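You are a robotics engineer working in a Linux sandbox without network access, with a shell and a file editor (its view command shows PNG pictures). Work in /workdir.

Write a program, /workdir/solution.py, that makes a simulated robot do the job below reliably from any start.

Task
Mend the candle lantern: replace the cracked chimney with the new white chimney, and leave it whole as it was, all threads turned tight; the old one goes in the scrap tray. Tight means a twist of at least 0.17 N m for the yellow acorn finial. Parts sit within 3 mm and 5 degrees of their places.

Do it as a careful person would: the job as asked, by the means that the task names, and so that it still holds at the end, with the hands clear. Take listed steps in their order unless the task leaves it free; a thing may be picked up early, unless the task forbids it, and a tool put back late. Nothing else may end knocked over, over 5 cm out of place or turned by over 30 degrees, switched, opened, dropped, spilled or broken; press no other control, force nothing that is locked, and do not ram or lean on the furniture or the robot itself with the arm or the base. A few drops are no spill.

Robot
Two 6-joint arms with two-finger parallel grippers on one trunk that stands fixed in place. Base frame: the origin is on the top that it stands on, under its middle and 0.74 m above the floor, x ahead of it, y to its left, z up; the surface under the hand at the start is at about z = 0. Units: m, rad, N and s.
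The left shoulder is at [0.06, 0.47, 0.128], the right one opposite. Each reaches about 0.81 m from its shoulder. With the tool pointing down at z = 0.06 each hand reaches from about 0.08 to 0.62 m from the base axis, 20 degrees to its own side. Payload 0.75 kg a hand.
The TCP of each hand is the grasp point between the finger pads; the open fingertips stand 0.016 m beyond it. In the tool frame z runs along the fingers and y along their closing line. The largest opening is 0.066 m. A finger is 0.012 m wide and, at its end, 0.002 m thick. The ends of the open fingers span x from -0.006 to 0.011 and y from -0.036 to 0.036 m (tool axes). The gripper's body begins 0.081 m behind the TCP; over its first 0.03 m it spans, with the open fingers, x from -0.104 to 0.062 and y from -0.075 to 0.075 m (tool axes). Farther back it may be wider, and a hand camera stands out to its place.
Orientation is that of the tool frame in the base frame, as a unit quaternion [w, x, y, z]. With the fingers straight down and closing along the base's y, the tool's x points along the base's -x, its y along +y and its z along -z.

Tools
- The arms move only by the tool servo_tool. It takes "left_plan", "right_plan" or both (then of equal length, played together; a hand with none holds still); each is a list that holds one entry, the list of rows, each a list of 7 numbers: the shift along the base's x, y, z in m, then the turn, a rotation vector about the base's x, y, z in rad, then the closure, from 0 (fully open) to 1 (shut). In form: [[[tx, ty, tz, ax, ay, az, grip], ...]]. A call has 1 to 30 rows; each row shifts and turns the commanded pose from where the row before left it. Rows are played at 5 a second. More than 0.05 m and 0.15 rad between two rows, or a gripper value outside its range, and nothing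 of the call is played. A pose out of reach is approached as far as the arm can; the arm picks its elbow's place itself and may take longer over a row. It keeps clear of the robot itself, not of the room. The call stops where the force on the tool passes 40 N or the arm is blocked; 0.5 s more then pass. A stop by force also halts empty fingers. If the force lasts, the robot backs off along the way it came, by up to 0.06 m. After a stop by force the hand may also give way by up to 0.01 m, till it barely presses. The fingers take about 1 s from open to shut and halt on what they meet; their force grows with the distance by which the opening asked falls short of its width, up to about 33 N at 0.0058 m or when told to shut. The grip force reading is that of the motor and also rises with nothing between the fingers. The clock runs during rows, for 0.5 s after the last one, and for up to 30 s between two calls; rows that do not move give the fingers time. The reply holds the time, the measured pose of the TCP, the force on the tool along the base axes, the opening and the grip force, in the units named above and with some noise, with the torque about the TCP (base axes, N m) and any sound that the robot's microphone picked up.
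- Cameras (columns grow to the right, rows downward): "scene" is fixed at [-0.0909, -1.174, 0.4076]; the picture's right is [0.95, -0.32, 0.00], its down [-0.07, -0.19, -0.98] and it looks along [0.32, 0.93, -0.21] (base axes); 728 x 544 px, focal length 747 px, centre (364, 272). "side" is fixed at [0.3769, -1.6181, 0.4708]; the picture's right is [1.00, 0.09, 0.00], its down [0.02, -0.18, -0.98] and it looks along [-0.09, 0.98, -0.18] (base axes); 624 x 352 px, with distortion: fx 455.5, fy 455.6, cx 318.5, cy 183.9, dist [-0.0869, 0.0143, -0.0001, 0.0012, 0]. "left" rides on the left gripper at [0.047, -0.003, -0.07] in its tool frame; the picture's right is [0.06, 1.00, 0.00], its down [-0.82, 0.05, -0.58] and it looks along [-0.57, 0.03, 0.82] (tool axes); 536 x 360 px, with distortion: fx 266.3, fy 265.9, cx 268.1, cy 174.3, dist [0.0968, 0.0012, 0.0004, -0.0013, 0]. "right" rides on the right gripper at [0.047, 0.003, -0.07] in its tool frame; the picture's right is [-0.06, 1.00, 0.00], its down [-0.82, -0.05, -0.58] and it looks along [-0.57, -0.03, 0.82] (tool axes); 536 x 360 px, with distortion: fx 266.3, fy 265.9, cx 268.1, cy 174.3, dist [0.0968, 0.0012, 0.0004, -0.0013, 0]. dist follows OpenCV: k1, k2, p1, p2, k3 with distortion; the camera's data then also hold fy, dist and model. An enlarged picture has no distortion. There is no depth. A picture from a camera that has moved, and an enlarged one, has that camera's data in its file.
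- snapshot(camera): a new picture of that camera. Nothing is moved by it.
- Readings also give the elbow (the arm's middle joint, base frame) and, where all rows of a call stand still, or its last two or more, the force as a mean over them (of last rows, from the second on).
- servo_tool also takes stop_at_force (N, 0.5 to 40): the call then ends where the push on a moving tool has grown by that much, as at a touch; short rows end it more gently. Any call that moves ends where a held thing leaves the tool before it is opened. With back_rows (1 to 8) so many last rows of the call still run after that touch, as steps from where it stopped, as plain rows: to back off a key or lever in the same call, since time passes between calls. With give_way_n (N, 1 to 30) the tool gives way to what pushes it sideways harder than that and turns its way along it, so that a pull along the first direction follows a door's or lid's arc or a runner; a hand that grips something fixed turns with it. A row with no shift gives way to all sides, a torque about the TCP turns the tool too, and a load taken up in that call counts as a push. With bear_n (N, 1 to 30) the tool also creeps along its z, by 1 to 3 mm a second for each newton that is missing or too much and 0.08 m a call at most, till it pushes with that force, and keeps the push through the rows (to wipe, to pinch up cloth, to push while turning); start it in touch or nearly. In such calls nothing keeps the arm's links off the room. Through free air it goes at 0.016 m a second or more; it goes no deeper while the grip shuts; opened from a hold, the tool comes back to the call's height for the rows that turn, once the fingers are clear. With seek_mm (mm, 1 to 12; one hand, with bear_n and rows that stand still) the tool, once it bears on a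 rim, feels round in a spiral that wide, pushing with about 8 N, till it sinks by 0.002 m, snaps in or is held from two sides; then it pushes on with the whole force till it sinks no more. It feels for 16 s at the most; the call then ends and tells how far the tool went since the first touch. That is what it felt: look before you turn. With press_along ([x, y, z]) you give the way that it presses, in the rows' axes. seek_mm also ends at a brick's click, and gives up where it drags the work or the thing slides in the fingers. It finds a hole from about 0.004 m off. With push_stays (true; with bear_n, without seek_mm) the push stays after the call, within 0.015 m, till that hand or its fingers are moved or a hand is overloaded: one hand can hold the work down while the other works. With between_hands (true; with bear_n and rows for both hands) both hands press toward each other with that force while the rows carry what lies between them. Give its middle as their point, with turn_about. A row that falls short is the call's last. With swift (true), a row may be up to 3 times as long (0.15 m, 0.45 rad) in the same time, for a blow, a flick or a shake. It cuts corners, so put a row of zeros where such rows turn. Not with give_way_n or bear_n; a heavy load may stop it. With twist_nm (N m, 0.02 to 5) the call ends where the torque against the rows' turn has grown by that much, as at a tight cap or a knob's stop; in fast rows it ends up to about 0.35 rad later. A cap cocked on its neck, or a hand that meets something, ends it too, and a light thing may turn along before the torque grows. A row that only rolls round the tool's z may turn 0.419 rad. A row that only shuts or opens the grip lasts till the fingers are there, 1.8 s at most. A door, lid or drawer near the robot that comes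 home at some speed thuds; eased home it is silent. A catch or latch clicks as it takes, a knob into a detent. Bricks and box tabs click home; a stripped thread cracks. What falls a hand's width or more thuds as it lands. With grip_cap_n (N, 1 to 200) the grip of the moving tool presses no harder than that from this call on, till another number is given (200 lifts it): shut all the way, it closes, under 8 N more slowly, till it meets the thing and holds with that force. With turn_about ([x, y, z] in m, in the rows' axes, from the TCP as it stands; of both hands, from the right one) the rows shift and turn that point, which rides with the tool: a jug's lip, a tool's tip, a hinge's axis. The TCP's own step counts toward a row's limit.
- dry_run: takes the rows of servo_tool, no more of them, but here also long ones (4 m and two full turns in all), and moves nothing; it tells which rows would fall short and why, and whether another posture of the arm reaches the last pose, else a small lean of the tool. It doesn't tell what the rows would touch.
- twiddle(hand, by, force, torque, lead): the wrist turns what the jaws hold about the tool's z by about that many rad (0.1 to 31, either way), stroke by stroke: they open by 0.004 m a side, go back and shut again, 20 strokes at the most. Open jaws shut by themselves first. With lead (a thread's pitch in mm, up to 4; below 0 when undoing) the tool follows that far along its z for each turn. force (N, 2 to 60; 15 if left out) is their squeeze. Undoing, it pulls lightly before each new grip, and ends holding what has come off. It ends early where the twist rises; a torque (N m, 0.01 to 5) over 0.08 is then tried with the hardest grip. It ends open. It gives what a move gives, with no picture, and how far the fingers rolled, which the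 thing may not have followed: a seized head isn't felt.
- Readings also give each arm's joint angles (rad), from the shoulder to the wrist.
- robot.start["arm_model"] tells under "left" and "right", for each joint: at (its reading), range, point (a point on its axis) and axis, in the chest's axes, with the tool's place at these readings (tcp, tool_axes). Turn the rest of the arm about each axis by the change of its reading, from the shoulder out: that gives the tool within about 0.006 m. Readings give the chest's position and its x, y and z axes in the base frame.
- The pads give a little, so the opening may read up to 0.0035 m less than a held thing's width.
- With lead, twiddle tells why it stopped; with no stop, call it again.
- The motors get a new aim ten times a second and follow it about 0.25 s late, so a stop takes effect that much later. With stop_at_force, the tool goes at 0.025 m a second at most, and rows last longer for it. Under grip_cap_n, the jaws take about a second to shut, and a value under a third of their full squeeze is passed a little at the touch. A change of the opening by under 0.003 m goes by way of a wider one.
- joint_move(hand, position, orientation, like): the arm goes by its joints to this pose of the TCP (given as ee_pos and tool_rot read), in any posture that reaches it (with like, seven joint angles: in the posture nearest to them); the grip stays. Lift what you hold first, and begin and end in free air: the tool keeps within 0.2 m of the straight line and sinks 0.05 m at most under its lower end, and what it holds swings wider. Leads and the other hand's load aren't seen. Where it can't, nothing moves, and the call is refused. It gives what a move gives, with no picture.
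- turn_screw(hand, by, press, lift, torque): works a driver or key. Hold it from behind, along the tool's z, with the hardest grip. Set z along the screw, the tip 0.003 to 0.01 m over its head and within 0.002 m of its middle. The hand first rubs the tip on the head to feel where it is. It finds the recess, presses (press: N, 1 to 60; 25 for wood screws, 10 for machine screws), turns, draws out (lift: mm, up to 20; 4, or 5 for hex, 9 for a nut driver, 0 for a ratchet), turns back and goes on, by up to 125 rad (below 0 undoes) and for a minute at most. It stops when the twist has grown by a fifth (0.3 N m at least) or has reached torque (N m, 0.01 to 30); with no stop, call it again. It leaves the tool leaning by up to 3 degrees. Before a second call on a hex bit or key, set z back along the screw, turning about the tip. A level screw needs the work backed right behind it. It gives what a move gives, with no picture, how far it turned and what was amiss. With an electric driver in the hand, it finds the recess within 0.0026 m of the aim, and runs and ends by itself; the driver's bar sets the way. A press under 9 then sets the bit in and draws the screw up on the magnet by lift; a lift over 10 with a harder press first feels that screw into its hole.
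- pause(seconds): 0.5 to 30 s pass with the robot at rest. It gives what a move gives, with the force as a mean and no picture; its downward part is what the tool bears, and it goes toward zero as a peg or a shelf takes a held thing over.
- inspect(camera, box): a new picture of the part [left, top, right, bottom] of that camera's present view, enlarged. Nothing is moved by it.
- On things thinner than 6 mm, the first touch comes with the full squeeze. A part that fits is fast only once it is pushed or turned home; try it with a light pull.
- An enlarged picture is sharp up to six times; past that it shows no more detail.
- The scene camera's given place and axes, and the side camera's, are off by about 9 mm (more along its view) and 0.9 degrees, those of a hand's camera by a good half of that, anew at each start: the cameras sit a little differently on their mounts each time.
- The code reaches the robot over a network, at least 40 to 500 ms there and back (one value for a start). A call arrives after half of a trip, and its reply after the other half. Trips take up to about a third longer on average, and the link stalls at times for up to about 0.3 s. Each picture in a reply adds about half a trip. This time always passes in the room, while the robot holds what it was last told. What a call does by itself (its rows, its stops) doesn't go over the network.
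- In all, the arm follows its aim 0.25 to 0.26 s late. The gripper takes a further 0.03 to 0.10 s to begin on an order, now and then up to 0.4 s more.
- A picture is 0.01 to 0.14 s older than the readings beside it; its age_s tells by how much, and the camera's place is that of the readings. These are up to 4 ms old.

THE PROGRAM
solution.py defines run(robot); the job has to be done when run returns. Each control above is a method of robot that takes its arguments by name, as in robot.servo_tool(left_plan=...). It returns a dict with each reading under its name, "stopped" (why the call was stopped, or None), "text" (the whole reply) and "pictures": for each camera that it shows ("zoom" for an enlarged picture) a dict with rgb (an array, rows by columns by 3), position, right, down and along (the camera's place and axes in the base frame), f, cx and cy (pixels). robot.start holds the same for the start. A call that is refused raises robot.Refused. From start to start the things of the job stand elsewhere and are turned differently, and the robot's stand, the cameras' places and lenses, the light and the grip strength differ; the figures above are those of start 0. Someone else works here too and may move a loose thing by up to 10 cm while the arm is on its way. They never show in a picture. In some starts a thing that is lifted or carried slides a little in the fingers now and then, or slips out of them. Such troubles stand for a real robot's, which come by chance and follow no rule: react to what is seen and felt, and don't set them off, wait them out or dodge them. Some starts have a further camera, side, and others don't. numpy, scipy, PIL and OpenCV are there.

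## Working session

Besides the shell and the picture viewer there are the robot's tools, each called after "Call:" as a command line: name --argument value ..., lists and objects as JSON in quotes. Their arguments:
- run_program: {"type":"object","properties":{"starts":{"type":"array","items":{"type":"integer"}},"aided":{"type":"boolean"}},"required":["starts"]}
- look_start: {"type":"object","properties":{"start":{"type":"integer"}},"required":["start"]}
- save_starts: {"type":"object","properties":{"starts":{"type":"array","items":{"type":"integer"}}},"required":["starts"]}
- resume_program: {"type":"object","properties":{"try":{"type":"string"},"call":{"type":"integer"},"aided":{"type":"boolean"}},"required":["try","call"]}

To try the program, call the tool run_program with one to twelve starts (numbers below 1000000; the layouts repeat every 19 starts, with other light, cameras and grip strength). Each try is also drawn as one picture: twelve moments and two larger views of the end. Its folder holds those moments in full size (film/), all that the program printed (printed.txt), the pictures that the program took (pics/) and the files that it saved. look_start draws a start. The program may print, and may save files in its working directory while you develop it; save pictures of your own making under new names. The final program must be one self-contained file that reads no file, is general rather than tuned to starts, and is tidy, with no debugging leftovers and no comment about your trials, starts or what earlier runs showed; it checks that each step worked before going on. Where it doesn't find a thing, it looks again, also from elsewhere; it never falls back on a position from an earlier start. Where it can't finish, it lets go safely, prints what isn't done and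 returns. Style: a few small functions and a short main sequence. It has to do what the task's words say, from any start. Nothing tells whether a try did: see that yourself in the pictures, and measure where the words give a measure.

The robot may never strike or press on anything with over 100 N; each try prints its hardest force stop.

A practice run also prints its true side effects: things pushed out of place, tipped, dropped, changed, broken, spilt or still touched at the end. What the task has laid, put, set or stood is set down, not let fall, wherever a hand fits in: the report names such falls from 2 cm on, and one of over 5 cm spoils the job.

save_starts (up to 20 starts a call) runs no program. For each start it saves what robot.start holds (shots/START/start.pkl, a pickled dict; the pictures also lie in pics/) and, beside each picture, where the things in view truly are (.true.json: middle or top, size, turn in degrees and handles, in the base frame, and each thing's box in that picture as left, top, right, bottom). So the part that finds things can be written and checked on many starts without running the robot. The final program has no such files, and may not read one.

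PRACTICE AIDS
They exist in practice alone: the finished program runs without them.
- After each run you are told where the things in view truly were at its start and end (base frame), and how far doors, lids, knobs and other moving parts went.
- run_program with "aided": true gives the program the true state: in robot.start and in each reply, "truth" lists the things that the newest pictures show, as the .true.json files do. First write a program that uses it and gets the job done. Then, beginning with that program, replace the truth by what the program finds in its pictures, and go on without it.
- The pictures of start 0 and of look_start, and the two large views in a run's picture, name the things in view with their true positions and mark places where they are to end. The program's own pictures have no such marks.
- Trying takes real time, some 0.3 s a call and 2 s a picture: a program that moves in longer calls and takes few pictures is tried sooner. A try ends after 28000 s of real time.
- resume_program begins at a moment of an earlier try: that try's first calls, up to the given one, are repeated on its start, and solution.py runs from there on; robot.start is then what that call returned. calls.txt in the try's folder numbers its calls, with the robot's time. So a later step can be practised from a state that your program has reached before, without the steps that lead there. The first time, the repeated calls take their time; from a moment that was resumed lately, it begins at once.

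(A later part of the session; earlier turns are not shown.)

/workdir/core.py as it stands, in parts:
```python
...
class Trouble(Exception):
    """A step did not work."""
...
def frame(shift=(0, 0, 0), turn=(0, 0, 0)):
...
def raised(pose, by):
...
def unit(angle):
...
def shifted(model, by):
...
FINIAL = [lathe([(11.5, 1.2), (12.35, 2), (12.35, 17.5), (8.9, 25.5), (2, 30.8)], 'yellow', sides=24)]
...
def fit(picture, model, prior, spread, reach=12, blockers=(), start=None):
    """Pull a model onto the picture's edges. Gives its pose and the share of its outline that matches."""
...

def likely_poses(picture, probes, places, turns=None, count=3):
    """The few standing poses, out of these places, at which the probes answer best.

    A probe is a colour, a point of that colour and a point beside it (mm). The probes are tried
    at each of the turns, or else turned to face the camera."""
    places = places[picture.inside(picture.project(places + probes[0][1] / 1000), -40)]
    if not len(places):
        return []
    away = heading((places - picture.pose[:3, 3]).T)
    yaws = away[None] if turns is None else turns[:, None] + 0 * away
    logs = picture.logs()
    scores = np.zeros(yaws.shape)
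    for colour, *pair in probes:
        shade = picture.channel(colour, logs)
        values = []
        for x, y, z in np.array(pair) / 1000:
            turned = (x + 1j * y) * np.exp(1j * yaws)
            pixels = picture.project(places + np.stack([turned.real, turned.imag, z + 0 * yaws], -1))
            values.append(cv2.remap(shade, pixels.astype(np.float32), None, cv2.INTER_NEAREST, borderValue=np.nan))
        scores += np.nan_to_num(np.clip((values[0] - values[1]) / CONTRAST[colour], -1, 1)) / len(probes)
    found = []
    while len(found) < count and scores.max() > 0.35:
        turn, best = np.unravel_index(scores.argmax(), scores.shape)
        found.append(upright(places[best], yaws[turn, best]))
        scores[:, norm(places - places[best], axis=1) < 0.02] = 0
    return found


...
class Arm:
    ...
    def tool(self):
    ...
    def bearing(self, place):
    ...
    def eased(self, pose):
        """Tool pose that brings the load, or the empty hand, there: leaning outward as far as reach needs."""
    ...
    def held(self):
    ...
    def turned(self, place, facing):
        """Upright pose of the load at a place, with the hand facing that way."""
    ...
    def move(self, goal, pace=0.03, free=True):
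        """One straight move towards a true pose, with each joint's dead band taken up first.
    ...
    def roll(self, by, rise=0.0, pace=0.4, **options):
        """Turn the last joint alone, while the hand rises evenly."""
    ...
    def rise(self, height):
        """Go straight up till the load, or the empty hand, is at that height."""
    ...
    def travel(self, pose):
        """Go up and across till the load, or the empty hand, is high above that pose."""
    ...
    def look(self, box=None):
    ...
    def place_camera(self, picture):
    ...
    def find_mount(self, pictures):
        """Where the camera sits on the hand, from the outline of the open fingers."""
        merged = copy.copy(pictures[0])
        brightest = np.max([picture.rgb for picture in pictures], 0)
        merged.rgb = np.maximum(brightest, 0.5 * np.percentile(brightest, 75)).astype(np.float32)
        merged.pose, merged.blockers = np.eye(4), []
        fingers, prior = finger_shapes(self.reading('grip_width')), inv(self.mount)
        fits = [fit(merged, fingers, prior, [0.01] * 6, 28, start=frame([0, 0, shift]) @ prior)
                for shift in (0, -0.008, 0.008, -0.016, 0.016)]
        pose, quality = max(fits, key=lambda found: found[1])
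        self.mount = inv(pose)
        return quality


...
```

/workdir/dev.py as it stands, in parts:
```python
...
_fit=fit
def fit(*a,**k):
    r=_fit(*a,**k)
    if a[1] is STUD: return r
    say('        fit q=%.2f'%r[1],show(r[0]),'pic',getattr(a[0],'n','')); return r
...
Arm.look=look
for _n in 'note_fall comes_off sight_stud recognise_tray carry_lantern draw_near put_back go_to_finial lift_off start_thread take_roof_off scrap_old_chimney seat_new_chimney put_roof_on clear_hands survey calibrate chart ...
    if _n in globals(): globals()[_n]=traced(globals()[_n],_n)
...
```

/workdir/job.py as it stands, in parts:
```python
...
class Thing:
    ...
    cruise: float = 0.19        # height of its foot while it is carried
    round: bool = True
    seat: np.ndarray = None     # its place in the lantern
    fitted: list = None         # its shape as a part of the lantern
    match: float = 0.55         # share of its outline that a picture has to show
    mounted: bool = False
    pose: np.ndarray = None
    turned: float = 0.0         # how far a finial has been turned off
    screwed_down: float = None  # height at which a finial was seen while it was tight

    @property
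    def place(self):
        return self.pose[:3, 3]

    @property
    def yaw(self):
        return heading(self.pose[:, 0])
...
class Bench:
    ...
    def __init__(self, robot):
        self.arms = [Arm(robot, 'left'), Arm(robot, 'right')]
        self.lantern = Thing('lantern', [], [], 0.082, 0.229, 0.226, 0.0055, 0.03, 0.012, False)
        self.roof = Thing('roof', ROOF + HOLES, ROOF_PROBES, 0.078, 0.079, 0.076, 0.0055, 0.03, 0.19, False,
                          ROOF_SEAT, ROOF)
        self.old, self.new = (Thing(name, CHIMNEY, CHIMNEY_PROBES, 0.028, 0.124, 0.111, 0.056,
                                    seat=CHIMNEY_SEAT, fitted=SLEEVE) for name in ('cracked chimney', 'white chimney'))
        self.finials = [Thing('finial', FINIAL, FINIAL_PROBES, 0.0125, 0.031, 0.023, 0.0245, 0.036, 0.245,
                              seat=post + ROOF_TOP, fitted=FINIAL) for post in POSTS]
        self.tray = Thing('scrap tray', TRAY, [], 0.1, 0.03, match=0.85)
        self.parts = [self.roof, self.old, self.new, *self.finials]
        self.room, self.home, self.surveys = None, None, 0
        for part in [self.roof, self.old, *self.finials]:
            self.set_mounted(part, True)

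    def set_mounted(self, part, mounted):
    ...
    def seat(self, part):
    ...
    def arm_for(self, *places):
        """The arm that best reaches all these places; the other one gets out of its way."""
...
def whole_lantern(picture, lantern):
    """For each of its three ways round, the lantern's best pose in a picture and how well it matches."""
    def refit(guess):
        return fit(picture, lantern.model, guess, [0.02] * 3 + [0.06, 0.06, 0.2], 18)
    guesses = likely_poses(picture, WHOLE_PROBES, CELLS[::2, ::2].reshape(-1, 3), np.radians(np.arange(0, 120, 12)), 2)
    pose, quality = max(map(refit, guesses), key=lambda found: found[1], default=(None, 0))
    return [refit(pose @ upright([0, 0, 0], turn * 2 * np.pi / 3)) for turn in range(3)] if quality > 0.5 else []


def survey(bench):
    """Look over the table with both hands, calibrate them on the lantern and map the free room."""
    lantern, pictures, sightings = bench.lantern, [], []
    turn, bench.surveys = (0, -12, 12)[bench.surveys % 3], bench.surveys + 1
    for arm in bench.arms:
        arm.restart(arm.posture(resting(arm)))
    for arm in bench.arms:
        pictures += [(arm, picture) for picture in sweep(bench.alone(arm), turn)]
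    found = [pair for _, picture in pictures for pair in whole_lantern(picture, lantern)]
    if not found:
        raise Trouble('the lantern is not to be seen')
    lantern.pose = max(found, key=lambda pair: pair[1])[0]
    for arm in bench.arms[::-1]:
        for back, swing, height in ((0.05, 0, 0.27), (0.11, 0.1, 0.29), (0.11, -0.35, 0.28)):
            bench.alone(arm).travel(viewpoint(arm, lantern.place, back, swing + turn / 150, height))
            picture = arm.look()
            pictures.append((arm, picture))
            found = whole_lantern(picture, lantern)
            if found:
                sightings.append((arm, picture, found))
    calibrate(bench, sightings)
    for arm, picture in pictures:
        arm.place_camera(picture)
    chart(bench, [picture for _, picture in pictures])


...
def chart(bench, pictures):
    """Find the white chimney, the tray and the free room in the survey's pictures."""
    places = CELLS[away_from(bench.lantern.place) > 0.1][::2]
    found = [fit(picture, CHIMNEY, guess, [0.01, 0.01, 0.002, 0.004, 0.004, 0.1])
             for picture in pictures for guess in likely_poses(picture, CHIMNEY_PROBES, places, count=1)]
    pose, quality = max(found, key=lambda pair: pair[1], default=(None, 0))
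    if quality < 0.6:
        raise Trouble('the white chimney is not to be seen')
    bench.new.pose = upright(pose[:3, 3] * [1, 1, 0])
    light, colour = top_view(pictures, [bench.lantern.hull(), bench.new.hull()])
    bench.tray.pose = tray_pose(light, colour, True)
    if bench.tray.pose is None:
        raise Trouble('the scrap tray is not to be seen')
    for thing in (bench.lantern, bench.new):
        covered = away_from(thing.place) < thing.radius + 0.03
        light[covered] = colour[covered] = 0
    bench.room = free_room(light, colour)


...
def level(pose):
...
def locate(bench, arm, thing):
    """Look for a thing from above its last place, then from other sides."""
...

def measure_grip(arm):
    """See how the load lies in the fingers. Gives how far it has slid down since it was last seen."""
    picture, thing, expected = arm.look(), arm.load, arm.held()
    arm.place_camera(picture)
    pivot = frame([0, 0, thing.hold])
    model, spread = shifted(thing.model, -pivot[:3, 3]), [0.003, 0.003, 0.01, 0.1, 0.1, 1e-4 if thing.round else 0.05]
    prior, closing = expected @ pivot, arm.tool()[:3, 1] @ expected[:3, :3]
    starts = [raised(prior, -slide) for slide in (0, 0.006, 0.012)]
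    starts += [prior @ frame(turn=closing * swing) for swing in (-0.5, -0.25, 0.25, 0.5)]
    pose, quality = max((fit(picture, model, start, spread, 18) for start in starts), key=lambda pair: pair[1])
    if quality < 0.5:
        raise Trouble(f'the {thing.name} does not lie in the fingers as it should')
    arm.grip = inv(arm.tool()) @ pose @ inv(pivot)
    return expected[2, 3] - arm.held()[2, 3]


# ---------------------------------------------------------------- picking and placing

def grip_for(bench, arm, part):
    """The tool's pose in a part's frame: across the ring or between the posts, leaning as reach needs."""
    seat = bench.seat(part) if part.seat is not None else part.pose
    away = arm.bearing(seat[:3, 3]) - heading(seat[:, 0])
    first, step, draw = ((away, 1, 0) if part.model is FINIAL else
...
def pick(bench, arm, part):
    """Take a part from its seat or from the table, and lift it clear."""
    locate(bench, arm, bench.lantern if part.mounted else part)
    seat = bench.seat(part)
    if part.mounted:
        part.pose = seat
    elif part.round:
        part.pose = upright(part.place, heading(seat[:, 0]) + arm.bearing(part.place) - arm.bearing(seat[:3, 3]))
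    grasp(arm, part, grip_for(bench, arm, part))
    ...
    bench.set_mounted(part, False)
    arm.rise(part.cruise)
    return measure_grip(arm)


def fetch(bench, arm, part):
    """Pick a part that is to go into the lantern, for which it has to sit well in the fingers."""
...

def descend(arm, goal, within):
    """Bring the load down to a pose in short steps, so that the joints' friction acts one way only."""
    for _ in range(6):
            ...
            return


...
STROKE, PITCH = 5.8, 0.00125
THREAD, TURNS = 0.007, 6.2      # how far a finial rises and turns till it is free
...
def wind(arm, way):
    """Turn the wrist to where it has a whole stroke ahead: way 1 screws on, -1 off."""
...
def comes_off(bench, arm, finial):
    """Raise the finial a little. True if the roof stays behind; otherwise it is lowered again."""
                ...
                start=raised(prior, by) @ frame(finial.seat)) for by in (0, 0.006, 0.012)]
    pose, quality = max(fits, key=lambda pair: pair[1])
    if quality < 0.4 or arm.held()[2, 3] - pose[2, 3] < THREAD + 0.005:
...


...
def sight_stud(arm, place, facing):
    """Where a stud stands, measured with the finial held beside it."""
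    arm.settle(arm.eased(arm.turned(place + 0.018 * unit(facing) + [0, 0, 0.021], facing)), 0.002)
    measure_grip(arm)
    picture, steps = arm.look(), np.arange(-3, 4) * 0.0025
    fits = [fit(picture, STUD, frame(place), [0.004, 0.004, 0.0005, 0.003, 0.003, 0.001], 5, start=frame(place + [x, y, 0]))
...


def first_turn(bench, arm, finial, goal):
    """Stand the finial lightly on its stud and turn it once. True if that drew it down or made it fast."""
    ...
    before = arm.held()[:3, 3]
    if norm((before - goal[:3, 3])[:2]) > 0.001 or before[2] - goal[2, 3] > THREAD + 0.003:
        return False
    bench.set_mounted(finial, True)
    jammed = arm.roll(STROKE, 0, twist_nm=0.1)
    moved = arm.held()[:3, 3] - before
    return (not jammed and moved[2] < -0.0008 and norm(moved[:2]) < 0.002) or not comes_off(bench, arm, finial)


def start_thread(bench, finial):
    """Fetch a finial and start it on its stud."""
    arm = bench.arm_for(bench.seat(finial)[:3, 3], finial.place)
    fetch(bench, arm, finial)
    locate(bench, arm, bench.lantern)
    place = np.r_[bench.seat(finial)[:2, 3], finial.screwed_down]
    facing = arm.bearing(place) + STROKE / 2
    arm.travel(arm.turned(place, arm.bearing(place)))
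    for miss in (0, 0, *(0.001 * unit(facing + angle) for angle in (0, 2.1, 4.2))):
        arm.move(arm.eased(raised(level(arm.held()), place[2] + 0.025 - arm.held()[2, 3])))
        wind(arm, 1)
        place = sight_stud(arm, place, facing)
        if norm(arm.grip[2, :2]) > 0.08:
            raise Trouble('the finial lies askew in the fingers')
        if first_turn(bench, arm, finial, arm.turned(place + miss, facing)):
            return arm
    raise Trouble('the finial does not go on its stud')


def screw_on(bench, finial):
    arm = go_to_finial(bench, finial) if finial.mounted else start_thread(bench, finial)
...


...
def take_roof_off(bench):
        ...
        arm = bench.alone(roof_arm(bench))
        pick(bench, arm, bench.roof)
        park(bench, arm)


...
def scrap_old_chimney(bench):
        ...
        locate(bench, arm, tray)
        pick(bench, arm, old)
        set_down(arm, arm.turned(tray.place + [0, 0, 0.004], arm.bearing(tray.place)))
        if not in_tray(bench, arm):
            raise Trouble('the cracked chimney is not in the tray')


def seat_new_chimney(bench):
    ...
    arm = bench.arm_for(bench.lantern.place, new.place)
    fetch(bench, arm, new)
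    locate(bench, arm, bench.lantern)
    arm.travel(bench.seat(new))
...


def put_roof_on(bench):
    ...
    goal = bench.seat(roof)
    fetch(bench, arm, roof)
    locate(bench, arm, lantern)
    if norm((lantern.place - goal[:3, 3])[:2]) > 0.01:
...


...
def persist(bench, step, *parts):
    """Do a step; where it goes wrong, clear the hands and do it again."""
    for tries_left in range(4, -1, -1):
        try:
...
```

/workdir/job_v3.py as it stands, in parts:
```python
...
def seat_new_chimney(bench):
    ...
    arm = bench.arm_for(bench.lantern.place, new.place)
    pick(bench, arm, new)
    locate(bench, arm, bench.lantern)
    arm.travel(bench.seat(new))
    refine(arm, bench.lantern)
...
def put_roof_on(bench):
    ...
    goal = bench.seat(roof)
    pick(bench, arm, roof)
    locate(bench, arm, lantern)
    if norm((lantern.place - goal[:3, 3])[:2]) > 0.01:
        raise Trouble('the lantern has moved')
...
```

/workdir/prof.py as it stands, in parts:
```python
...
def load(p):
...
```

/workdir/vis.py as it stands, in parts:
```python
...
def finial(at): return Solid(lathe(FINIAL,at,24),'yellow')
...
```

```bash
cd /workdir && sed -n 1154,1260p runs/036_start51/log.txt | grep -v "^ *> " | cut -c1-200
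```

```text
< comes_off True
        [597] servo r t=1010.4  p [0.2125, -0.0529, 0.2101] q [1.218, 1.632, 0.079] F [-3.5, -7.7, -3.4] Tz -0.03 w 0.0234 33.2  
        [598] servo r t=1012.6  p [0.2134, -0.0532, 0.2105] q [1.211, 1.637, -2.822] F [-0.6, -2.4, -0.3] Tz 0.03 w 0.0234 32.8  
        [599] servo r t=1014.8  p [0.2018, -0.0675, 0.2046] q [1.339, 1.573, -2.819] F [3.9, 8.8, 2.3] Tz -0.04 w 0.0234 32.7  
      settle True 1 [-0.1 -0.9  1.2  5.2  2.5  0.7]
        fit q=0.92 p[205.6 -68.4 201. ] tilt[-0.3  0.2] yaw15.8 pic 600
        fit q=0.92 p[205.5 -68.6 200.7] tilt[-0.6 -0.3] yaw15.8 pic 600
        fit q=0.94 p[205.3 -68.9 200.3] tilt[-1.  -0.8] yaw15.8 pic 600
        fit q=0.42 p[204.6 -70.  194.2] tilt[14.9 22.3] yaw12.1 pic 600
        fit q=0.86 p[207.6 -65.2 205.3] tilt[3.7 5.9] yaw15.5 pic 600
        fit q=0.35 p[206.4 -68.4 203.4] tilt[ -7.7 -11.4] yaw15.0 pic 600
        fit q=0.20 p[205.8 -68.  203.4] tilt[-15.1 -23. ] yaw12.3 pic 600
  < measure_grip 0.0030 held p[205.7 -68.6 177.4] tilt[-1.  -0.8] yaw15.8 intool p[  0.9   0.1 -27.8] tilt[ 1. -0.] yaw140.2 TRUE [0.203, -0.066] z0.177 tilt1 yaw11.0
< sight_stud [217.4 -53.1 160.6]
        [602] servo r t=1018.3  p [0.2138, -0.0517, 0.2091] q [1.206, 1.637, -2.843] F [-3.6, -7.9, -4.2] Tz -0.04 w 0.0234 32.6  
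      settle True 1 [ 0.4  0.1 -1.2 -5.2  1.  -5. ]
        [603] servo r t=1019.7  p [0.2147, -0.0518, 0.2052] q [1.216, 1.628, -2.838] F [-0.9, 1.3, 1.9] Tz 0.03 w 0.0234 33.3  
        [604] servo r t=1021.1  p [0.2136, -0.051, 0.2017] q [1.22, 1.625, -2.838] F [-1.1, -4.5, -1.1] Tz -0.01 w 0.0234 32.8  
        [605] servo r t=1022.5  p [0.2151, -0.0518, 0.1978] q [1.234, 1.613, -2.838] F [3.8, 10.1, 2.7] Tz -0.02 w 0.0234 33.2  
        [606] servo r t=1023.9  p [0.2145, -0.0517, 0.2074] q [1.206, 1.639, -2.838] F [1.7, 2.5, -3.2] Tz 0.0 w 0.0234 33.0  
      settle True 1 [-0.3  0.1  0.5 -0.4  0.8  0.9]
        [607] servo r t=1025.3  p [0.2136, -0.0516, 0.2034] q [1.22, 1.628, -2.838] F [2.3, 6.9, 2.8] Tz 0.0 w 0.0234 32.9  
        [608] servo r t=1026.7  p [0.2143, -0.0517, 0.203] q [1.222, 1.625, -2.838] F [1.4, 5.9, 1.9] Tz -0.01 w 0.0234 32.5  
        [609] servo r t=1028.1  p [0.2144, -0.0515, 0.1986] q [1.236, 1.611, -2.838] F [0.8, 6.1, 1.9] Tz 0.03 w 0.0234 33.1  
  < descend  [-0.3 -0.1  0.3]
        [610] servo r t=1029.5  p [0.2143, -0.0515, 0.1977] q [1.239, 1.606, -2.838] F [2.6, 6.1, 2.9] Tz 0.02 w 0.0234 32.8  
        [611] servo r t=1030.9  p [0.2147, -0.0513, 0.1959] q [1.251, 1.592, -2.838] F [2.3, 6.1, 9.3] Tz 0.02 w 0.0234 32.7  
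        [612] servo r t=1034.9 {'twist_nm': 0.1} p [0.2166, -0.0529, 0.1958] q [1.264, 1.581, 2.953] F [0.9, 1.5, 2.8] Tz 0.02 w 0.0234 32.4  
        [613] servo r t=1037.3  p [0.2167, -0.053, 0.2116] q [1.21, 1.634, 2.957] F [-1.7, -7.4, -4.6] Tz 0.0 w 0.0234 33.0  
        fit q=0.93 p[220.4 -53.4 160.2] tilt[-0.5  0.1] yaw-67.2 pic 614
        fit q=0.93 p[220.4 -53.4 160.2] tilt[-0.5  0.1] yaw-67.2 pic 614
        fit q=0.93 p[220.2 -53.4 160.2] tilt[-0.5  0.1] yaw-67.3 pic 614
  < comes_off True
< first_turn False
        [615] servo r t=1039.5  p [0.217, -0.0532, 0.2139] q [1.192, 1.653, 2.957] F [-3.0, -8.1, -4.9] Tz 0.01 w 0.0234 33.4  
        [616] servo r t=1043.1  p [0.217, -0.0528, 0.2146] q [1.18, 1.663, -2.826] F [-1.9, -6.5, -2.6] Tz 0.0 w 0.023 34.0  
        [617] servo r t=1045.1  p [0.204, -0.0667, 0.2093] q [1.293, 1.62, -2.829] F [3.8, 9.9, 1.5] Tz 0.02 w 0.023 33.3  
      settle True 1 [-0.1  0.2 -0.4  4.9  2.4 -1.6]
        fit q=0.94 p[207.1 -68.7 202.2] tilt[-0.7 -0.7] yaw15.9 pic 618
        fit q=0.97 p[206.9 -68.9 201.9] tilt[-1.1 -1.2] yaw15.9 pic 618
        fit q=0.97 p[207.  -68.9 201.9] tilt[-1.  -1.1] yaw15.9 pic 618
        fit q=0.40 p[206.1 -70.5 195.3] tilt[14.8 22.2] yaw12.4 pic 618
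        fit q=0.85 p[209.3 -65.2 206.9] tilt[3.8 5.6] yaw15.7 pic 618
        fit q=0.97 p[205.8 -70.7 199.7] tilt[-3.9 -5.3] yaw15.7 pic 618
        fit q=0.24 p[207.1 -68.3 204.7] tilt[-14.8 -21.8] yaw12.7 pic 618
  < measure_grip 0.0051 held p[207.4 -68.6 176.9] tilt[-3.9 -5.3] yaw15.7 intool p[  1.1   0.2 -32.9] tilt[7.8 0.1] yaw140.0 TRUE [0.205, -0.065] z0.179 tilt0 yaw10.0
< sight_stud [217.4 -53.4 160.6]
        [620] servo r t=1049.1  p [0.2157, -0.0473, 0.2138] q [1.019, 1.826, -2.845] F [-4.2, -8.4, -3.8] Tz -0.04 w 0.023 33.1  
      settle True 1 [ 0.9 -1.2 -0.9 -4.6 -0.2 -0.9]
        [621] servo r t=1050.5  p [0.2181, -0.0485, 0.2101] q [1.031, 1.819, -2.848] F [3.0, 7.6, 3.1] Tz 0.01 w 0.023 32.5  
        [622] servo r t=1051.9  p [0.2169, -0.0495, 0.2034] q [1.059, 1.799, -2.845] F [4.3, 11.2, 3.3] Tz 0.03 w 0.023 33.0  
        [623] servo r t=1053.3  p [0.2168, -0.0479, 0.203] q [1.061, 1.791, -2.848] F [5.3, 10.3, 3.0] Tz -0.01 w 0.023 33.3  
        [624] servo r t=1054.7  p [0.2163, -0.0486, 0.2139] q [1.025, 1.826, -2.847] F [-4.3, -7.6, -5.0] Tz 0.02 w 0.023 32.3  
      settle True 1 [ 0.3  0.1 -1.  -2.9  1.1 -1.3]
        [625] servo r t=1056.1  p [0.2164, -0.0485, 0.2112] q [1.033, 1.817, -2.847] F [1.6, 3.0, 3.6] Tz 0.02 w 0.023 33.2  
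        [626] servo r t=1057.5  p [0.2163, -0.0488, 0.2085] q [1.044, 1.81, -2.847] F [2.1, 4.0, 2.8] Tz 0.01 w 0.023 32.6  
        [627] servo r t=1058.9  p [0.2165, -0.0485, 0.2062] q [1.051, 1.803, -2.847] F [1.7, 3.3, 3.4] Tz 0.02 w 0.023 32.9  
  < descend  [ 0.1  0.1 -2.3]
        [628] servo r t=1060.3  p [0.2166, -0.0478, 0.1994] q [1.075, 1.778, -2.847] F [4.0, 8.1, 3.1] Tz -0.05 w 0.023 33.0  
        [629] servo r t=1061.7  p [0.2164, -0.0479, 0.198] q [1.089, 1.763, -2.848] F [3.3, 10.0, 7.5] Tz 0.01 w 0.023 32.8  
        [630] servo r t=1066.2 {'twist_nm': 0.1} p [0.2171, -0.0488, 0.198] q [1.096, 1.759, 2.944] F [0.7, 1.9, 0.3] Tz 0.0 w 0.023 32.3  
        [631] servo r t=1068.6  p [0.2171, -0.0484, 0.2103] q [1.045, 1.805, 2.946] F [-4.3, -8.8, -3.0] Tz -0.02 w 0.023 33.3  
        fit q=0.90 p[218.1 -53.  160.1] tilt[-0.5 -0.1] yaw-69.1 pic 632
        fit q=0.90 p[218.1 -53.  160.1] tilt[-0.5 -0.1] yaw-69.1 pic 632
        fit q=0.63 p[219.2 -54.  159.1] tilt[-1.6 -0.9] yaw-67.1 pic 632
  < comes_off True
< first_turn False
        [633] servo r t=1071.3  p [0.2156, -0.0473, 0.2165] q [1.002, 1.841, 2.972] F [-4.2, -9.4, -3.7] Tz 0.02 w 0.023 33.0  
        [634] servo r t=1073.9  p [0.215, -0.0461, 0.2164] q [0.99, 1.852, -0.307] F [1.9, 3.9, 2.8] Tz 0.0 w 0.0 23.0 STOP stopped in row 11 (right hand): the held thing left the tool; the commanded 
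        [635] joint r t=1074.7  p [0.2151, -0.0463, 0.214] q [0.997, 1.847, -0.305] F [2.9, 7.1, 3.6] Tz 0.03 w 0.0 23.3  
        [636] servo r t=1075.7  p [0.2149, -0.0469, 0.2092] q [1.014, 1.836, -0.305] F [2.6, 8.9, 3.8] Tz 0.04 w 0.0 23.4  
        [637] servo r t=1076.9  p [0.215, -0.0467, 0.2092] q [1.014, 1.834, -0.305] F [2.1, 6.5, 1.9] Tz -0.03 w 0.036 0.1  
Traceback (most recent call last):
  File "solution.py", line 1414, in run
    arm.move(arm.eased(raised(level(arm.held()), place[2] + 0.025 - arm.held()[2, 3]))); wind(arm,1); place=sight_stud(arm,place,facing)
                                                                                         ~~~~^^^^^^^
  File "solution.py", line 1057, in wind
    arm.roll(-way * STROKE / 2 - arm.sense * (arm.aim[5] + arm.offsets[5]))
    ~~~~~~~~^^^^^^^^^^^^^^^^^^^^^^^^^^^^^^^^^^^^^^^^^^^^^^^^^^^^^^^^^^^^^^^
  File "solution.py", line 530, in roll
    return self.play(list(np.linspace(self.aim, end, int(abs(by) / pace) + 2)[1:]), **options)
           ~~~~~~~~~^^^^^^^^^^^^^^^^^^^^^^^^^^^^^^^^^^^^^^^^^^^^^^^^^^^^^^^^^^^^^^^^^^^^^^^^^^
  File "solution.py", line 1362, in play
    try: return _play(self,path,**k)
                ~~~~~^^^^^^^^^^^^^^^
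  File "solution.py", line 456, in play
    raise Trouble(f'the {lost.name} slipped from the {self.name} hand')
<run_path>.Trouble: the finial slipped from the right hand
```

```bash
cd /workdir && for r in "361,374" "427,449" "502,514" "568,586" "896,913"; do sed -n ${r}p runs/036_start51/log.txt | grep -v "^ *> " | sed -e 's/ q \[[^]]*\]//' | cut -c1-150; echo; done
```

```text
  < sight_stud [174.2  47.5 160.6]
        [176] servo l t=332.0  p [0.178, 0.0482, 0.2038] F [-1.8, 8.7, -3.9] Tz 0.01 w 0.0235 33.0  
        [177] servo l t=333.4  p [0.1763, 0.0465, 0.2038] F [-2.1, 7.5, -3.4] Tz 0.02 w 0.0235 33.1  
      settle True 2 [ 0.1  0.5 -0.4  0.9 -3.3 -2.7]
        [178] servo l t=334.8  p [0.1766, 0.0466, 0.2019] F [2.5, -8.1, 3.0] Tz -0.03 w 0.0235 32.9  
        [179] servo l t=336.2  p [0.1766, 0.0464, 0.1985] F [2.2, -8.3, 3.3] Tz 0.03 w 0.0235 33.3  
        [180] servo l t=337.6  p [0.1762, 0.0468, 0.1918] F [2.2, -8.9, 2.5] Tz 0.0 w 0.0235 32.8  
    < descend  [0.2 0.1 2.6]
        [181] servo l t=339.0  p [0.1759, 0.0473, 0.1904] F [2.5, -8.2, 5.4] Tz 0.04 w 0.0235 33.1  
        [182] servo l t=340.4  p [0.1758, 0.0473, 0.1904] F [1.6, -5.9, 13.0] Tz 0.0 w 0.0236 33.1  
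        [183] servo l t=344.8 {'twist_nm': 0.1} p [0.1757, 0.0471, 0.189] F [0.3, -2.0, 5.1] Tz 0.02 w 0.0236 33.1  
  < first_turn True

< sight_stud [172.8  47.  160.6]
        [210] servo l t=383.9  p [0.1755, 0.0482, 0.2047] F [-2.0, 8.9, -4.1] Tz -0.01 w 0.0234 32.4  
      settle True 1 [-0.5 -1.  -0.2 -1.5  1.3 -5. ]
        [211] servo l t=385.3  p [0.1754, 0.0455, 0.202] F [0.3, -1.7, 2.9] Tz 0.0 w 0.0234 33.0  
        [212] servo l t=386.8  p [0.1748, 0.0463, 0.1983] F [0.4, -3.1, -1.0] Tz 0.0 w 0.0234 32.6  
        [213] servo l t=388.1  p [0.1744, 0.0475, 0.1946] F [1.7, -9.3, 2.0] Tz 0.02 w 0.0234 32.7  
        [214] servo l t=389.6  p [0.1757, 0.0482, 0.2016] F [0.5, 1.4, -3.7] Tz -0.03 w 0.0234 33.0  
      settle True 1 [-0.7 -1.   2.9 -5.8  2.  -4.7]
        [215] servo l t=390.9  p [0.1754, 0.048, 0.2019] F [0.4, -1.8, -0.8] Tz 0.01 w 0.0234 32.6  
        [216] servo l t=392.4  p [0.1742, 0.0453, 0.2005] F [0.9, -4.1, 2.2] Tz 0.03 w 0.0234 32.9  
        [217] servo l t=394.0  p [0.1748, 0.0466, 0.1962] F [2.4, -7.5, 2.3] Tz 0.0 w 0.0234 32.6  
        [218] servo l t=395.4  p [0.1736, 0.0476, 0.2022] F [-1.4, 4.3, -4.4] Tz -0.01 w 0.0234 33.0  
      settle True 1 [ 1.4 -0.4  2.2 -2.  -5.   1.9]
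        [219] servo l t=396.8  p [0.1745, 0.0461, 0.2021] F [1.6, -5.0, 4.0] Tz 0.03 w 0.0234 32.7  
        [220] servo l t=398.2  p [0.1754, 0.0474, 0.1985] F [0.9, -5.7, 2.1] Tz 0.02 w 0.0234 33.0  
        [221] servo l t=399.6  p [0.1752, 0.0471, 0.1966] F [-0.6, -0.5, 1.9] Tz 0.0 w 0.0234 33.3  
  < descend  [-0.3  0.1 -1.1]
        [222] servo l t=401.0  p [0.1749, 0.0475, 0.1937] F [0.2, -3.5, 3.5] Tz -0.02 w 0.0234 32.9  
        [223] servo l t=402.4  p [0.1744, 0.0476, 0.1917] F [0.3, -1.7, 12.9] Tz 0.05 w 0.0234 33.2  
        [224] servo l t=406.0 {'twist_nm': 0.1} p [0.1745, 0.0478, 0.1901] F [0.3, -4.2, 9.1] Tz 0.01 w 0.0234 32.8  
< first_turn True

< sight_stud [171.5  46.2 160.6]
        [252] servo l t=446.1  p [0.1742, 0.047, 0.2054] F [-1.7, 8.7, -3.3] Tz -0.03 w 0.0233 32.9  
      settle True 1 [-0.6 -0.5 -0.3 -1.8  3.1 -3.5]
        [253] servo l t=447.5  p [0.1734, 0.0455, 0.2034] F [1.8, -4.3, 3.2] Tz 0.01 w 0.0233 32.8  
        [254] servo l t=448.9  p [0.1737, 0.0465, 0.2002] F [0.5, -1.9, 3.0] Tz -0.02 w 0.0233 33.0  
        [255] servo l t=450.3  p [0.1734, 0.0463, 0.1975] F [1.9, -2.6, 3.1] Tz -0.04 w 0.0233 32.8  
  < descend  [ 0.2  0.2 -1.4]
        [256] servo l t=451.7  p [0.1731, 0.0465, 0.1925] F [-0.3, 0.5, 6.0] Tz 0.04 w 0.0233 33.4  
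        [257] servo l t=453.1  p [0.1731, 0.0465, 0.1925] F [1.0, -1.8, 14.6] Tz 0.03 w 0.0233 32.7  
        [258] servo l t=456.9 {'twist_nm': 0.1} p [0.1733, 0.046, 0.1907] F [0.1, 1.6, 8.5] Tz 0.06 w 0.0233 33.0  
< first_turn True

< sight_stud [170.6  44.9 160.6]
        [287] servo l t=498.5  p [0.1744, 0.0467, 0.2027] F [-1.5, 8.7, -3.4] Tz -0.03 w 0.0232 33.4  
        [288] servo l t=499.9  p [0.1737, 0.0462, 0.2027] F [-0.7, 2.8, 0.5] Tz 0.03 w 0.0232 33.6  
      settle True 2 [-1.  -0.6 -0.6  2.1  0.3 -0.9]
        [289] servo l t=501.4  p [0.1729, 0.0465, 0.1983] F [0.9, -3.0, 3.9] Tz 0.0 w 0.0232 33.2  
        [290] servo l t=502.8  p [0.1717, 0.0454, 0.197] F [1.4, -1.6, 2.5] Tz 0.02 w 0.0232 32.7  
        [291] servo l t=504.2  p [0.1718, 0.0446, 0.1956] F [0.4, -4.2, 2.7] Tz 0.04 w 0.0232 33.5  
        [292] servo l t=505.6  p [0.1724, 0.0464, 0.1999] F [-0.8, 4.4, -3.8] Tz 0.03 w 0.0232 33.1  
      settle True 1 [ 0.3 -0.8  2.2 -5.1 -1.9  4.7]
        [293] servo l t=507.0  p [0.1731, 0.0455, 0.1998] F [0.2, -3.2, 2.1] Tz 0.02 w 0.0232 32.7  
        [294] servo l t=508.4  p [0.1721, 0.0447, 0.1963] F [2.3, -5.3, 3.3] Tz -0.02 w 0.0232 32.9  
        [295] servo l t=509.8  p [0.173, 0.0455, 0.1922] F [0.7, -5.1, 2.2] Tz -0.01 w 0.0232 33.0  
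  < descend  [-0.4  0.1  1. ]
        [296] servo l t=511.2  p [0.1721, 0.0458, 0.1894] F [0.4, -4.2, 8.8] Tz 0.01 w 0.0232 33.2  
        [297] servo l t=512.6  p [0.1721, 0.0458, 0.1894] F [0.3, -2.6, 12.8] Tz 0.05 w 0.0232 33.3  
        [298] servo l t=516.2 {'twist_nm': 0.1} p [0.1722, 0.0459, 0.1879] F [-1.5, 3.4, 5.0] Tz 0.02 w 0.0232 33.4  
< first_turn True

  < sight_stud [211.4 -53.2 160.6]
        [463] servo r t=797.0  p [0.2074, -0.0508, 0.2029] F [-3.7, -7.9, -4.4] Tz -0.01 w 0.0236 32.9  
      settle True 1 [ 0.3 -1.3 -0.8 -2.   3.7  4.8]
        [464] servo r t=798.4  p [0.2084, -0.0517, 0.1978] F [2.3, 9.3, 2.5] Tz 0.01 w 0.0236 33.0  
        [465] servo r t=799.8  p [0.2068, -0.0522, 0.1948] F [3.3, 8.3, 2.6] Tz -0.02 w 0.0236 33.1  
        [466] servo r t=801.2  p [0.2083, -0.0529, 0.1929] F [2.5, 5.7, 1.1] Tz 0.03 w 0.0236 33.1  
        [467] servo r t=802.6  p [0.207, -0.0524, 0.2009] F [-0.8, -1.3, -3.4] Tz 0.01 w 0.0236 32.9  
      settle True 1 [ 0.7  0.3  1.3  1.6 -1.9 -0.1]
        [468] servo r t=804.2  p [0.2077, -0.0518, 0.198] F [2.0, 7.3, 2.1] Tz 0.01 w 0.0236 33.0  
        [469] servo r t=805.6  p [0.2077, -0.0521, 0.1967] F [0.7, 2.4, 0.2] Tz 0.01 w 0.0236 32.9  
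        [470] servo r t=807.0  p [0.2076, -0.0523, 0.1952] F [2.1, 4.5, 2.5] Tz 0.03 w 0.0236 32.8  
    < descend  [ 0.1  0.2 -2. ]
        [471] servo r t=808.4  p [0.2079, -0.052, 0.1905] F [0.9, 4.0, 2.9] Tz 0.0 w 0.0232 32.4  
        [472] servo r t=809.8  p [0.208, -0.0521, 0.1889] F [1.6, 3.6, 11.3] Tz 0.04 w 0.0232 33.1  
        [473] servo r t=815.4 {'twist_nm': 0.1} p [0.2078, -0.0522, 0.1875] F [-0.5, -0.8, 1.4] Tz 0.01 w 0.0232 33.0  
  < first_turn True
```

```bash
cd /workdir && cp core.py core_v6.py && cp job.py job_v6.py && python3 - <<'P'
s=open('job.py').read()
old=s[s.index("def measure_grip(arm):"):s.index("# ---------------------------------------------------------------- picking and placing")]
new='''def measure_grip(arm):
    """See how the load lies in the fingers."""
    picture, thing = arm.look(), arm.load
    arm.place_camera(picture)
    pivot = frame([0, 0, thing.hold])
    model, prior = shifted(thing.model, -pivot[:3, 3]), arm.held() @ pivot
    sway = 0.003 if thing.model is FINIAL else 0.1      # a finial's outline hardly shows how it leans
    spread = [0.003, 0.003, 0.01, sway, sway, 1e-4 if thing.round else 0.05]
    pose, quality = best(fit(picture, model, raised(prior, -slide), spread, 18) for slide in (0, 0.006, 0.012))
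    if quality < 0.5:
        raise Trouble(f'the {thing.name} does not lie in the fingers as it should')
    arm.grip = inv(arm.tool()) @ pose @ inv(pivot)


def check_grip(arm):
    """A part that is to go into the lantern has to sit well in the fingers."""
    measure_grip(arm)
    if inv(arm.grip)[2, 3] > arm.load.hold + 0.005:
        raise Trouble(f'the {arm.load.name} has slid in the fingers')


'''
s=s.replace(old,new)
old=s[s.index("    arm.rise(part.cruise)\n    return measure_grip(arm)"):s.index("def descend(")]
s=s.replace(old,"    arm.rise(part.cruise)\n\n\n")
s=s.replace("    fetch(bench, arm, new)\n","    pick(bench, arm, new)\n    check_grip(arm)\n")
s=s.replace("    fetch(bench, arm, roof)\n","    pick(bench, arm, roof)\n    check_grip(arm)\n")
s=s.replace("        pick(bench, arm, bench.roof)\n","        pick(bench, arm, bench.roof)\n        measure_grip(arm)\n")
s=s.replace("        pick(bench, arm, old)\n","        pick(bench, arm, old)\n        measure_grip(arm)\n")
s=s.replace("0.0125, 0.031, 0.023, 0.0245","0.0125, 0.031, 0.021, 0.0245")
s=s.replace("""facing)), 0.002)
    measure_grip(arm)
""","""facing)), 0.002)
    check_grip(arm)
""")
old=s[s.index("def start_thread("):s.index("def screw_on(")]
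new='''def start_thread(bench, finial):
    """Fetch a finial and start it on its stud; after two misses, aim a little to one side or another."""
    arm = bench.arm_for(bench.seat(finial)[:3, 3], finial.place)
    pick(bench, arm, finial)
    check_grip(arm)
    locate(bench, arm, bench.lantern)
    place = np.r_[bench.seat(finial)[:2, 3], finial.screwed_down]
    facing = arm.bearing(place) + STROKE / 2
    arm.travel(arm.turned(place, arm.bearing(place)))
    arm.move(arm.eased(raised(level(arm.held()), place[2] + 0.025 - arm.held()[2, 3])))
    wind(arm, 1)
    aside = 0.0007 * unit(facing + 2.1 * (finial.misses - 2)) * (finial.misses >= 2)
    if not first_turn(bench, arm, finial, arm.turned(sight_stud(arm, place, facing) + aside, facing)):
        finial.misses += 1
        raise Trouble('the finial did not go on its stud')
    return arm


'''
s=s.replace(old,new)
s=s.replace("    screwed_down: float = None","    misses: int = 0             # how often it failed to take its thread\n    screwed_down: float = None")
s=s.replace("range(4, -1, -1)","range(6, -1, -1)")
import re
# shorter choice of the best fit
s=s.replace("max(map(refit, guesses), key=lambda found: found[1], default=(None, 0))","best(map(refit, guesses))")
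s=s.replace("max(found, key=lambda pair: pair[1])[0]","best(found)[0]")
s=s.replace("max(found, key=lambda pair: pair[1], default=(None, 0))","best(found)")
s=s.replace("max(fits, key=lambda pair: pair[1])","best(fits)")
open('job.py','w').write(s)
c=open('core.py').read()
c=c.replace('''def likely_poses(''','''def best(fits):
    return max(fits, key=lambda found: found[1], default=(None, 0))


def likely_poses(''')
c=c.replace("max(fits, key=lambda found: found[1])\n        self.mount","best(fits)\n        self.mount")
open('core.py','w').write(c)
P
grep -n "best" core.py job.py; grep -h "< pick" runs/035*/log.txt | awk '{print $3}' | sort -n | tr '\n' ' '; echo; grep -h -B1 "< pick" runs/035*/log.txt | grep intool | sed 's/.*intool//' | awk '{print}' | cut -c1-60 | sort -k4 | head -70
```

```text
core.py:248:    """For each outline point, how far along its normal the best edge lies, and how strong it is."""
core.py:256:    best = np.arange(len(pixels)), merit.argmax(1)
core.py:257:    bend = np.minimum(before[best] - 2 * peak[best] + after[best], -1e-6)
core.py:258:    found = merit[best] > 3
core.py:259:    offset = steps[1:-1][best[1]] + 0.25 * (before[best] - after[best]) / bend
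core.py:260:    return np.where(found, offset, 0), np.where(found, peak[best], 0)
core.py:288:def best(fits):
core.py:293:    """The few standing poses, out of these places, at which the probes answer best.
core.py:314:        turn, best = np.unravel_index(scores.argmax(), scores.shape)
core.py:315:        found.append(upright(places[best], yaws[turn, best]))
core.py:316:        scores[:, norm(places - places[best], axis=1) < 0.02] = 0
core.py:353:    """Pose of the best grey rectangle with dark walls among the wanted cells, if there is one."""
core.py:600:        pose, quality = best(fits)
job.py:73:        """The arm that best reaches all these places; the other one gets out of its way."""
job.py:121:    """For each of its three ways round, the lantern's best pose in a picture and how well it matches."""
job.py:125:    pose, quality = best(map(refit, guesses))
job.py:140:    lantern.pose = best(found)[0]
job.py:173:    pose, quality = best(found)
job.py:212:        pose, quality = best(found)
job.py:256:    pose, quality = best(fit(picture, model, raised(prior, -slide), spread, 18) for slide in (0, 0.006, 0.012))
job.py:360:    """The best place on the table for a part and for the hand round it, and how good it is."""
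job.py:481:    pose, quality = best(fits)
job.py:513:    pose, quality = best(fits)
-0.0009 -0.0008 -0.0008 -0.0006 -0.0005 -0.0005 -0.0004 -0.0004 -0.0004 -0.0004 -0.0004 -0.0004 -0.0004 -0.0003 -0.0003 -0.0003 -0.0003 -0.0003 -0.0002 -0.0002 -0.0002 -0.0002 -0.0001 -0.0001 -0.0001 -0.0001 -0.0000 -0.0000 0.0000 0.0000 0.0000 0.0000 0.0001 0.0001 0.0001 0.0002 0.0002 0.0003 0.0003 0.0003 0.0003 0.0003 0.0003 0.0003 0.0003 0.0004 0.0004 0.0005 0.0005 0.0006 0.0006 0.0007 0.0019 0.0025 
 p[  0.2  -0.  -20.5] tilt[0.8 0.5] yaw-7.6 TRUE [0.138, 0.2
 p[  0.2  -0.  -22.7] tilt[1.2 0.1] yaw154.6 TRUE [0.33, -0.
 p[ -0.5   0.  -22.9] tilt[0.6 1. ] yaw-156.2 TRUE [0.074, -
 p[ -21.7   -0.1 -107.9] tilt[11.4  0.1] yaw-149.7 TRUE [0.1
 p[   1.2    0.2 -108.7] tilt[-1.1  0. ] yaw150.3 TRUE [0.17
 p[  -0.8   -0.7 -109.8] tilt[-0.3  0.3] yaw-29.8 TRUE [0.35
 p[   0.8    0.1 -110. ] tilt[-0.3 -0.1] yaw-150.3 TRUE [0.2
 p[   0.4    0.6 -110.2] tilt[-0.1 -0.4] yaw-149.9 TRUE [0.2
 p[   0.2    0.1 -110.2] tilt[-0.3 -0.1] yaw-150.0 TRUE [0.3
 p[ -22.9   -0.2 -110.7] tilt[12.1  0.1] yaw-149.5 TRUE [0.3
 p[   0.     0.8 -111.2] tilt[-0.3 -0.4] yaw-150.3 TRUE [0.1
 p[   0.2   -0.3 -111.2] tilt[-0.6  0.2] yaw-30.1 TRUE [0.36
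 p[  -0.7    0.2 -111.3] tilt[-0.3  0. ] yaw149.9 TRUE [0.42
 p[   0.2    0.7 -111.6] tilt[-0.3 -0.3] yaw-150.2 TRUE [0.3
 p[ -11.7   -0.8 -111.6] tilt[5.7 0.4] yaw-150.3 TRUE [0.182
 p[  -0.6   -0.1 -111.9] tilt[-0.3  0.2] yaw-149.9 TRUE [0.4
 p[  -0.6    0.5 -112.4] tilt[-0.1 -0.3] yaw-150.3 TRUE [0.2
 p[  -1.2   -0.6 -112.8] tilt[0.1 0.3] yaw-149.9 TRUE [0.213
 p[  -2.5    0.2 -114.9] tilt[ 1.1 -0. ] yaw149.9 TRUE [0.18
 p[ -0.3  -0.1 -21.2] tilt[0.6 0. ] yaw-164.8 TRUE [0.328, -
 p[  0.3  -0.1 -21.2] tilt[0.8 1.1] yaw-27.9 TRUE [-0.006, 0
 p[  0.3   0.1 -21.3] tilt[ 0.4 -0. ] yaw169.8 TRUE [0.33, -
 p[  0.4  -0.1 -21.4] tilt[0.4 0.2] yaw-19.2 TRUE [0.172, 0.
 p[  0.3  -0.3 -21.4] tilt[0.8 0.6] yaw-18.4 TRUE [0.032, 0.
 p[  0.2  -0.1 -21.8] tilt[0.3 0.2] yaw179.6 TRUE [0.331, -0
 p[ -0.5  -0.1 -21.8] tilt[0.4 0.8] yaw-144.2 TRUE [0.084, -
 p[ -0.5  -0.2 -22.1] tilt[1.  0.3] yaw-15.7 TRUE [0.031, 0.
 p[  1.2   0.2 -22.2] tilt[1.2 0.2] yaw-40.4 TRUE [0.144, 0.
 p[  0.    0.2 -22.3] tilt[ 1.4 -0.8] yaw-149.5 TRUE [0.127,
 p[  0.2   0.1 -22.5] tilt[ 0.8 -0.1] yaw148.0 TRUE [0.336, 
 p[  0.8  -0.2 -22.5] tilt[0.8 1.2] yaw3.2 TRUE [0.103, 0.18
 p[  0.    0.2 -22.8] tilt[0.6 0.4] yaw-162.4 TRUE [0.059, -
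 p[  0.8   0.1 -22.9] tilt[0.3 0.8] yaw-171.5 TRUE [0.119, -
 p[  0.1   0.1 -23.1] tilt[ 0.4 -0.5] yaw-127.5 TRUE [0.325,
 p[  0.6  -0.2 -23.2] tilt[0.9 0.6] yaw-11.5 TRUE [0.127, 0.
 p[ -0.4   0.1 -23.9] tilt[ 1.  -0.9] yaw-37.5 TRUE [0.106, 
 p[ -0.1  -0.1 -24. ] tilt[ 1.2 -0.1] yaw-1.3 TRUE [0.11, 0.
 p[  0.6   0.1 -24.7] tilt[ 0.5 -0.1] yaw-179.1 TRUE [0.323,
 p[ -3.   -0.4 -73.9] tilt[-0.   0.2] yaw-0.1 TRUE [0.063, 0
 p[ -2.    0.6 -74.1] tilt[-0.3 -0.2] yaw179.2 TRUE [0.068, 
 p[ -1.7  -0.4 -74.7] tilt[-0.1  0.5] yaw179.1 TRUE [0.191, 
 p[ -6.7   0.3 -74.9] tilt[ 2.3 -0.2] yaw179.5 TRUE [0.267, 
 p[ -4.3   0.5 -75.1] tilt[ 0.  -0.2] yaw179.2 TRUE [0.185, 
 p[ -2.6  -0.1 -75.3] tilt[-0.1  0.2] yaw179.1 TRUE [0.375, 
 p[ -3.9   0.2 -75.6] tilt[-0.  -0.1] yaw179.6 TRUE [0.178, 
 p[ -4.    0.7 -75.6] tilt[-0.  -0.4] yaw179.5 TRUE [0.042, 
 p[ -3.7  -0.5 -75.6] tilt[0.3 0.3] yaw0.5 TRUE [0.192, 0.00
 p[ -6.4   0.6 -75.8] tilt[ 1.8 -0.4] yaw179.9 TRUE [0.091, 
 p[-11.6  -0.1 -73.9] tilt[ 6.  -0.1] yaw0.7 TRUE [0.326, 0.
 p[-11.    0.  -74.2] tilt[ 6.1 -0.2] yaw0.9 TRUE [0.453, 0.
 p[-11.7   0.7 -75.6] tilt[ 6.5 -0.3] yaw-180.0 TRUE [0.09, 
 p[-25.   -0.2 -73.6] tilt[15.7  0. ] yaw-179.8 TRUE [0.383,
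 p[-23.5  -0.5 -71.2] tilt[16.1  0.3] yaw-179.8 TRUE [0.184,
 p[-10.6   0.2 -74.4] tilt[6.  0.2] yaw179.4 TRUE [0.226, 0.
```

```bash
cd /workdir && python3 - <<'P'
c=open('core.py').read()
a=c.index("    best = np.arange(len(pixels))"); b=c.index("def fit(")
c=c[:a]+c[a:b].replace("best","top")+c[b:]
a=c.index("        turn, best = np.unravel_index"); b=c.index("    return found",a)
c=c[:a]+c[a:b].replace("best","index")+c[b:]
open('core.py','w').write(c)
s=open('job.py').read()
old=s[s.index("    if norm((before - goal[:3, 3])[:2]) > 0.001"):s.index("def start_thread(")]
new='''    bench.set_mounted(finial, True)
    if norm((before - goal[:3, 3])[:2]) < 0.001 and before[2] - goal[2, 3] < THREAD + 0.003:
        jammed = arm.roll(STROKE, 0, twist_nm=0.1)
        moved = arm.held()[:3, 3] - before
        if not jammed and moved[2] < -0.0008 and norm(moved[:2]) < 0.002:
            return True
    return not comes_off(bench, arm, finial)


'''
s=s.replace(old,new)
open('job.py','w').write(s)
P
grep -h -A6 "> comes_off" runs/03[3-6]*/log.txt | grep "fit q" | awk '{print $2}' | sort | uniq -c | tr '\n' ' '; echo; sed -i 's/close_on pick/close_on check_grip pick/' dev.py; cat mk.sh; cat t44.py | head -40
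```

```text
      1 q=0.10       1 q=0.33       1 q=0.39       1 q=0.42       1 q=0.51       1 q=0.52       2 q=0.53       3 q=0.54       3 q=0.55       1 q=0.56       3 q=0.57       3 q=0.58       4 q=0.59       3 q=0.60       5 q=0.61      10 q=0.63       7 q=0.64       1 q=0.65       5 q=0.66       2 q=0.67       5 q=0.69       9 q=0.70       3 q=0.71       4 q=0.75       4 q=0.76       3 q=0.77       7 q=0.78       8 q=0.79       3 q=0.80       1 q=0.81       6 q=0.82       4 q=0.83       7 q=0.84       6 q=0.85       2 q=0.86       1 q=0.89      10 q=0.90       5 q=0.91      11 q=0.93       3 q=0.94      10 q=0.95       4 q=0.96       2 q=0.97       7 q=0.98      21 q=1.00 
cd /workdir; cat core.py job.py dev.py exp.py > solution.py; python3 -m pyflakes solution.py 2>/dev/null | head; python3 -c "import ast;ast.parse(open('solution.py').read())"
import re,glob,sys,numpy as np
np.set_printoptions(precision=1,suppress=True,sign=' ',floatmode='fixed')
P=lambda l: np.array(re.search(r' p \[([^\]]*)\]',l)[1].split(','),float)*1e3
for d in sorted(sum((glob.glob(f'runs/{p}*') for p in sys.argv[1:]),[])):
    L=open(d+'/log.txt').read()
    for m in re.finditer(r'intool p\[([^\]]*)\] tilt\[([^\]]*)\][^\n]*\n(?:[^\n]*fit q[^\n]*\n)* *< sight_stud([^\n]*)\n(.*?)< lower ([-\d.]+)\n(.*?)(< start_thread|> sight_stud|! start_thread)(.{0,1500})',L.replace('> sight_stud','> sight_stud'),re.S) if 0 else re.finditer(r'intool p\[([^\]]*)\] tilt\[([^\]]*)\][^\n]*\n(?:[^\n]*fit q[^\n]*\n)* *< sight_stud([^\n]*)\n(.*?)< lower ([-\d.]+)\n(.*?)(< start_thread|> sight_stud|! start_thread)',L,re.S):
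        lines=m[4].split('\n'); k=[i for i,l in enumerate(lines) if 'settle' in l][0]
        gap=np.array(re.search(r'\[([^\]]*)\]',lines[k])[1].split(),float)
        calls=[l for l in lines[:k] if re.match(r' *\[\d+\]',l)]
        after=[l for l in lines[k:] if re.match(r' *\[\d+\]',l)]
        if not calls: continue
        p0=P(calls[-1]); goal=p0+gap[:3]; side=1 if ' l t=' in calls[-1] else -1
        rad=(p0[:2]-[60,470*side]); rad/=np.linalg.norm(rad); R=np.array([rad,[-rad[1],rad[0]]])
        S=re.findall(r'support ([-\d.]+) z ([\d.]+)',m[4]); zs=np.array([float(s[1]) for s in S])
        kc=np.argmax(zs<zs.min()+2.4 if 0 else zs<169.3)
        roll=m[6].split('\n')[0]
        rest=L[m.end():m.end()+3000]; und=re.search(r'< regrip ([-\d.]+)|(! regrip)',rest)
        out='RETRY' if 'sight' in m[7] else 'SLIP' if '!' in m[7] else 'FALL' if und[2] else 'ok '+und[1]+(' pulled' if 'comes_off' in m[6] else '')
        print(d[5:8],d[14:].ljust(2),'x%4.1f'%float(m[1].split()[0]),'t',np.array(m[2].split(),float),'touch',R@(P(after[kc])-goal)[:2],'press',R@(P(after[-1])-goal)[:2],'F%4.0f'%float(S[-1][0]),'h',m[5][3:],'roll',R@(P(roll)-goal)[:2],'dz%4.1f'%(P(roll)-P(after[-1]))[2],out)
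```

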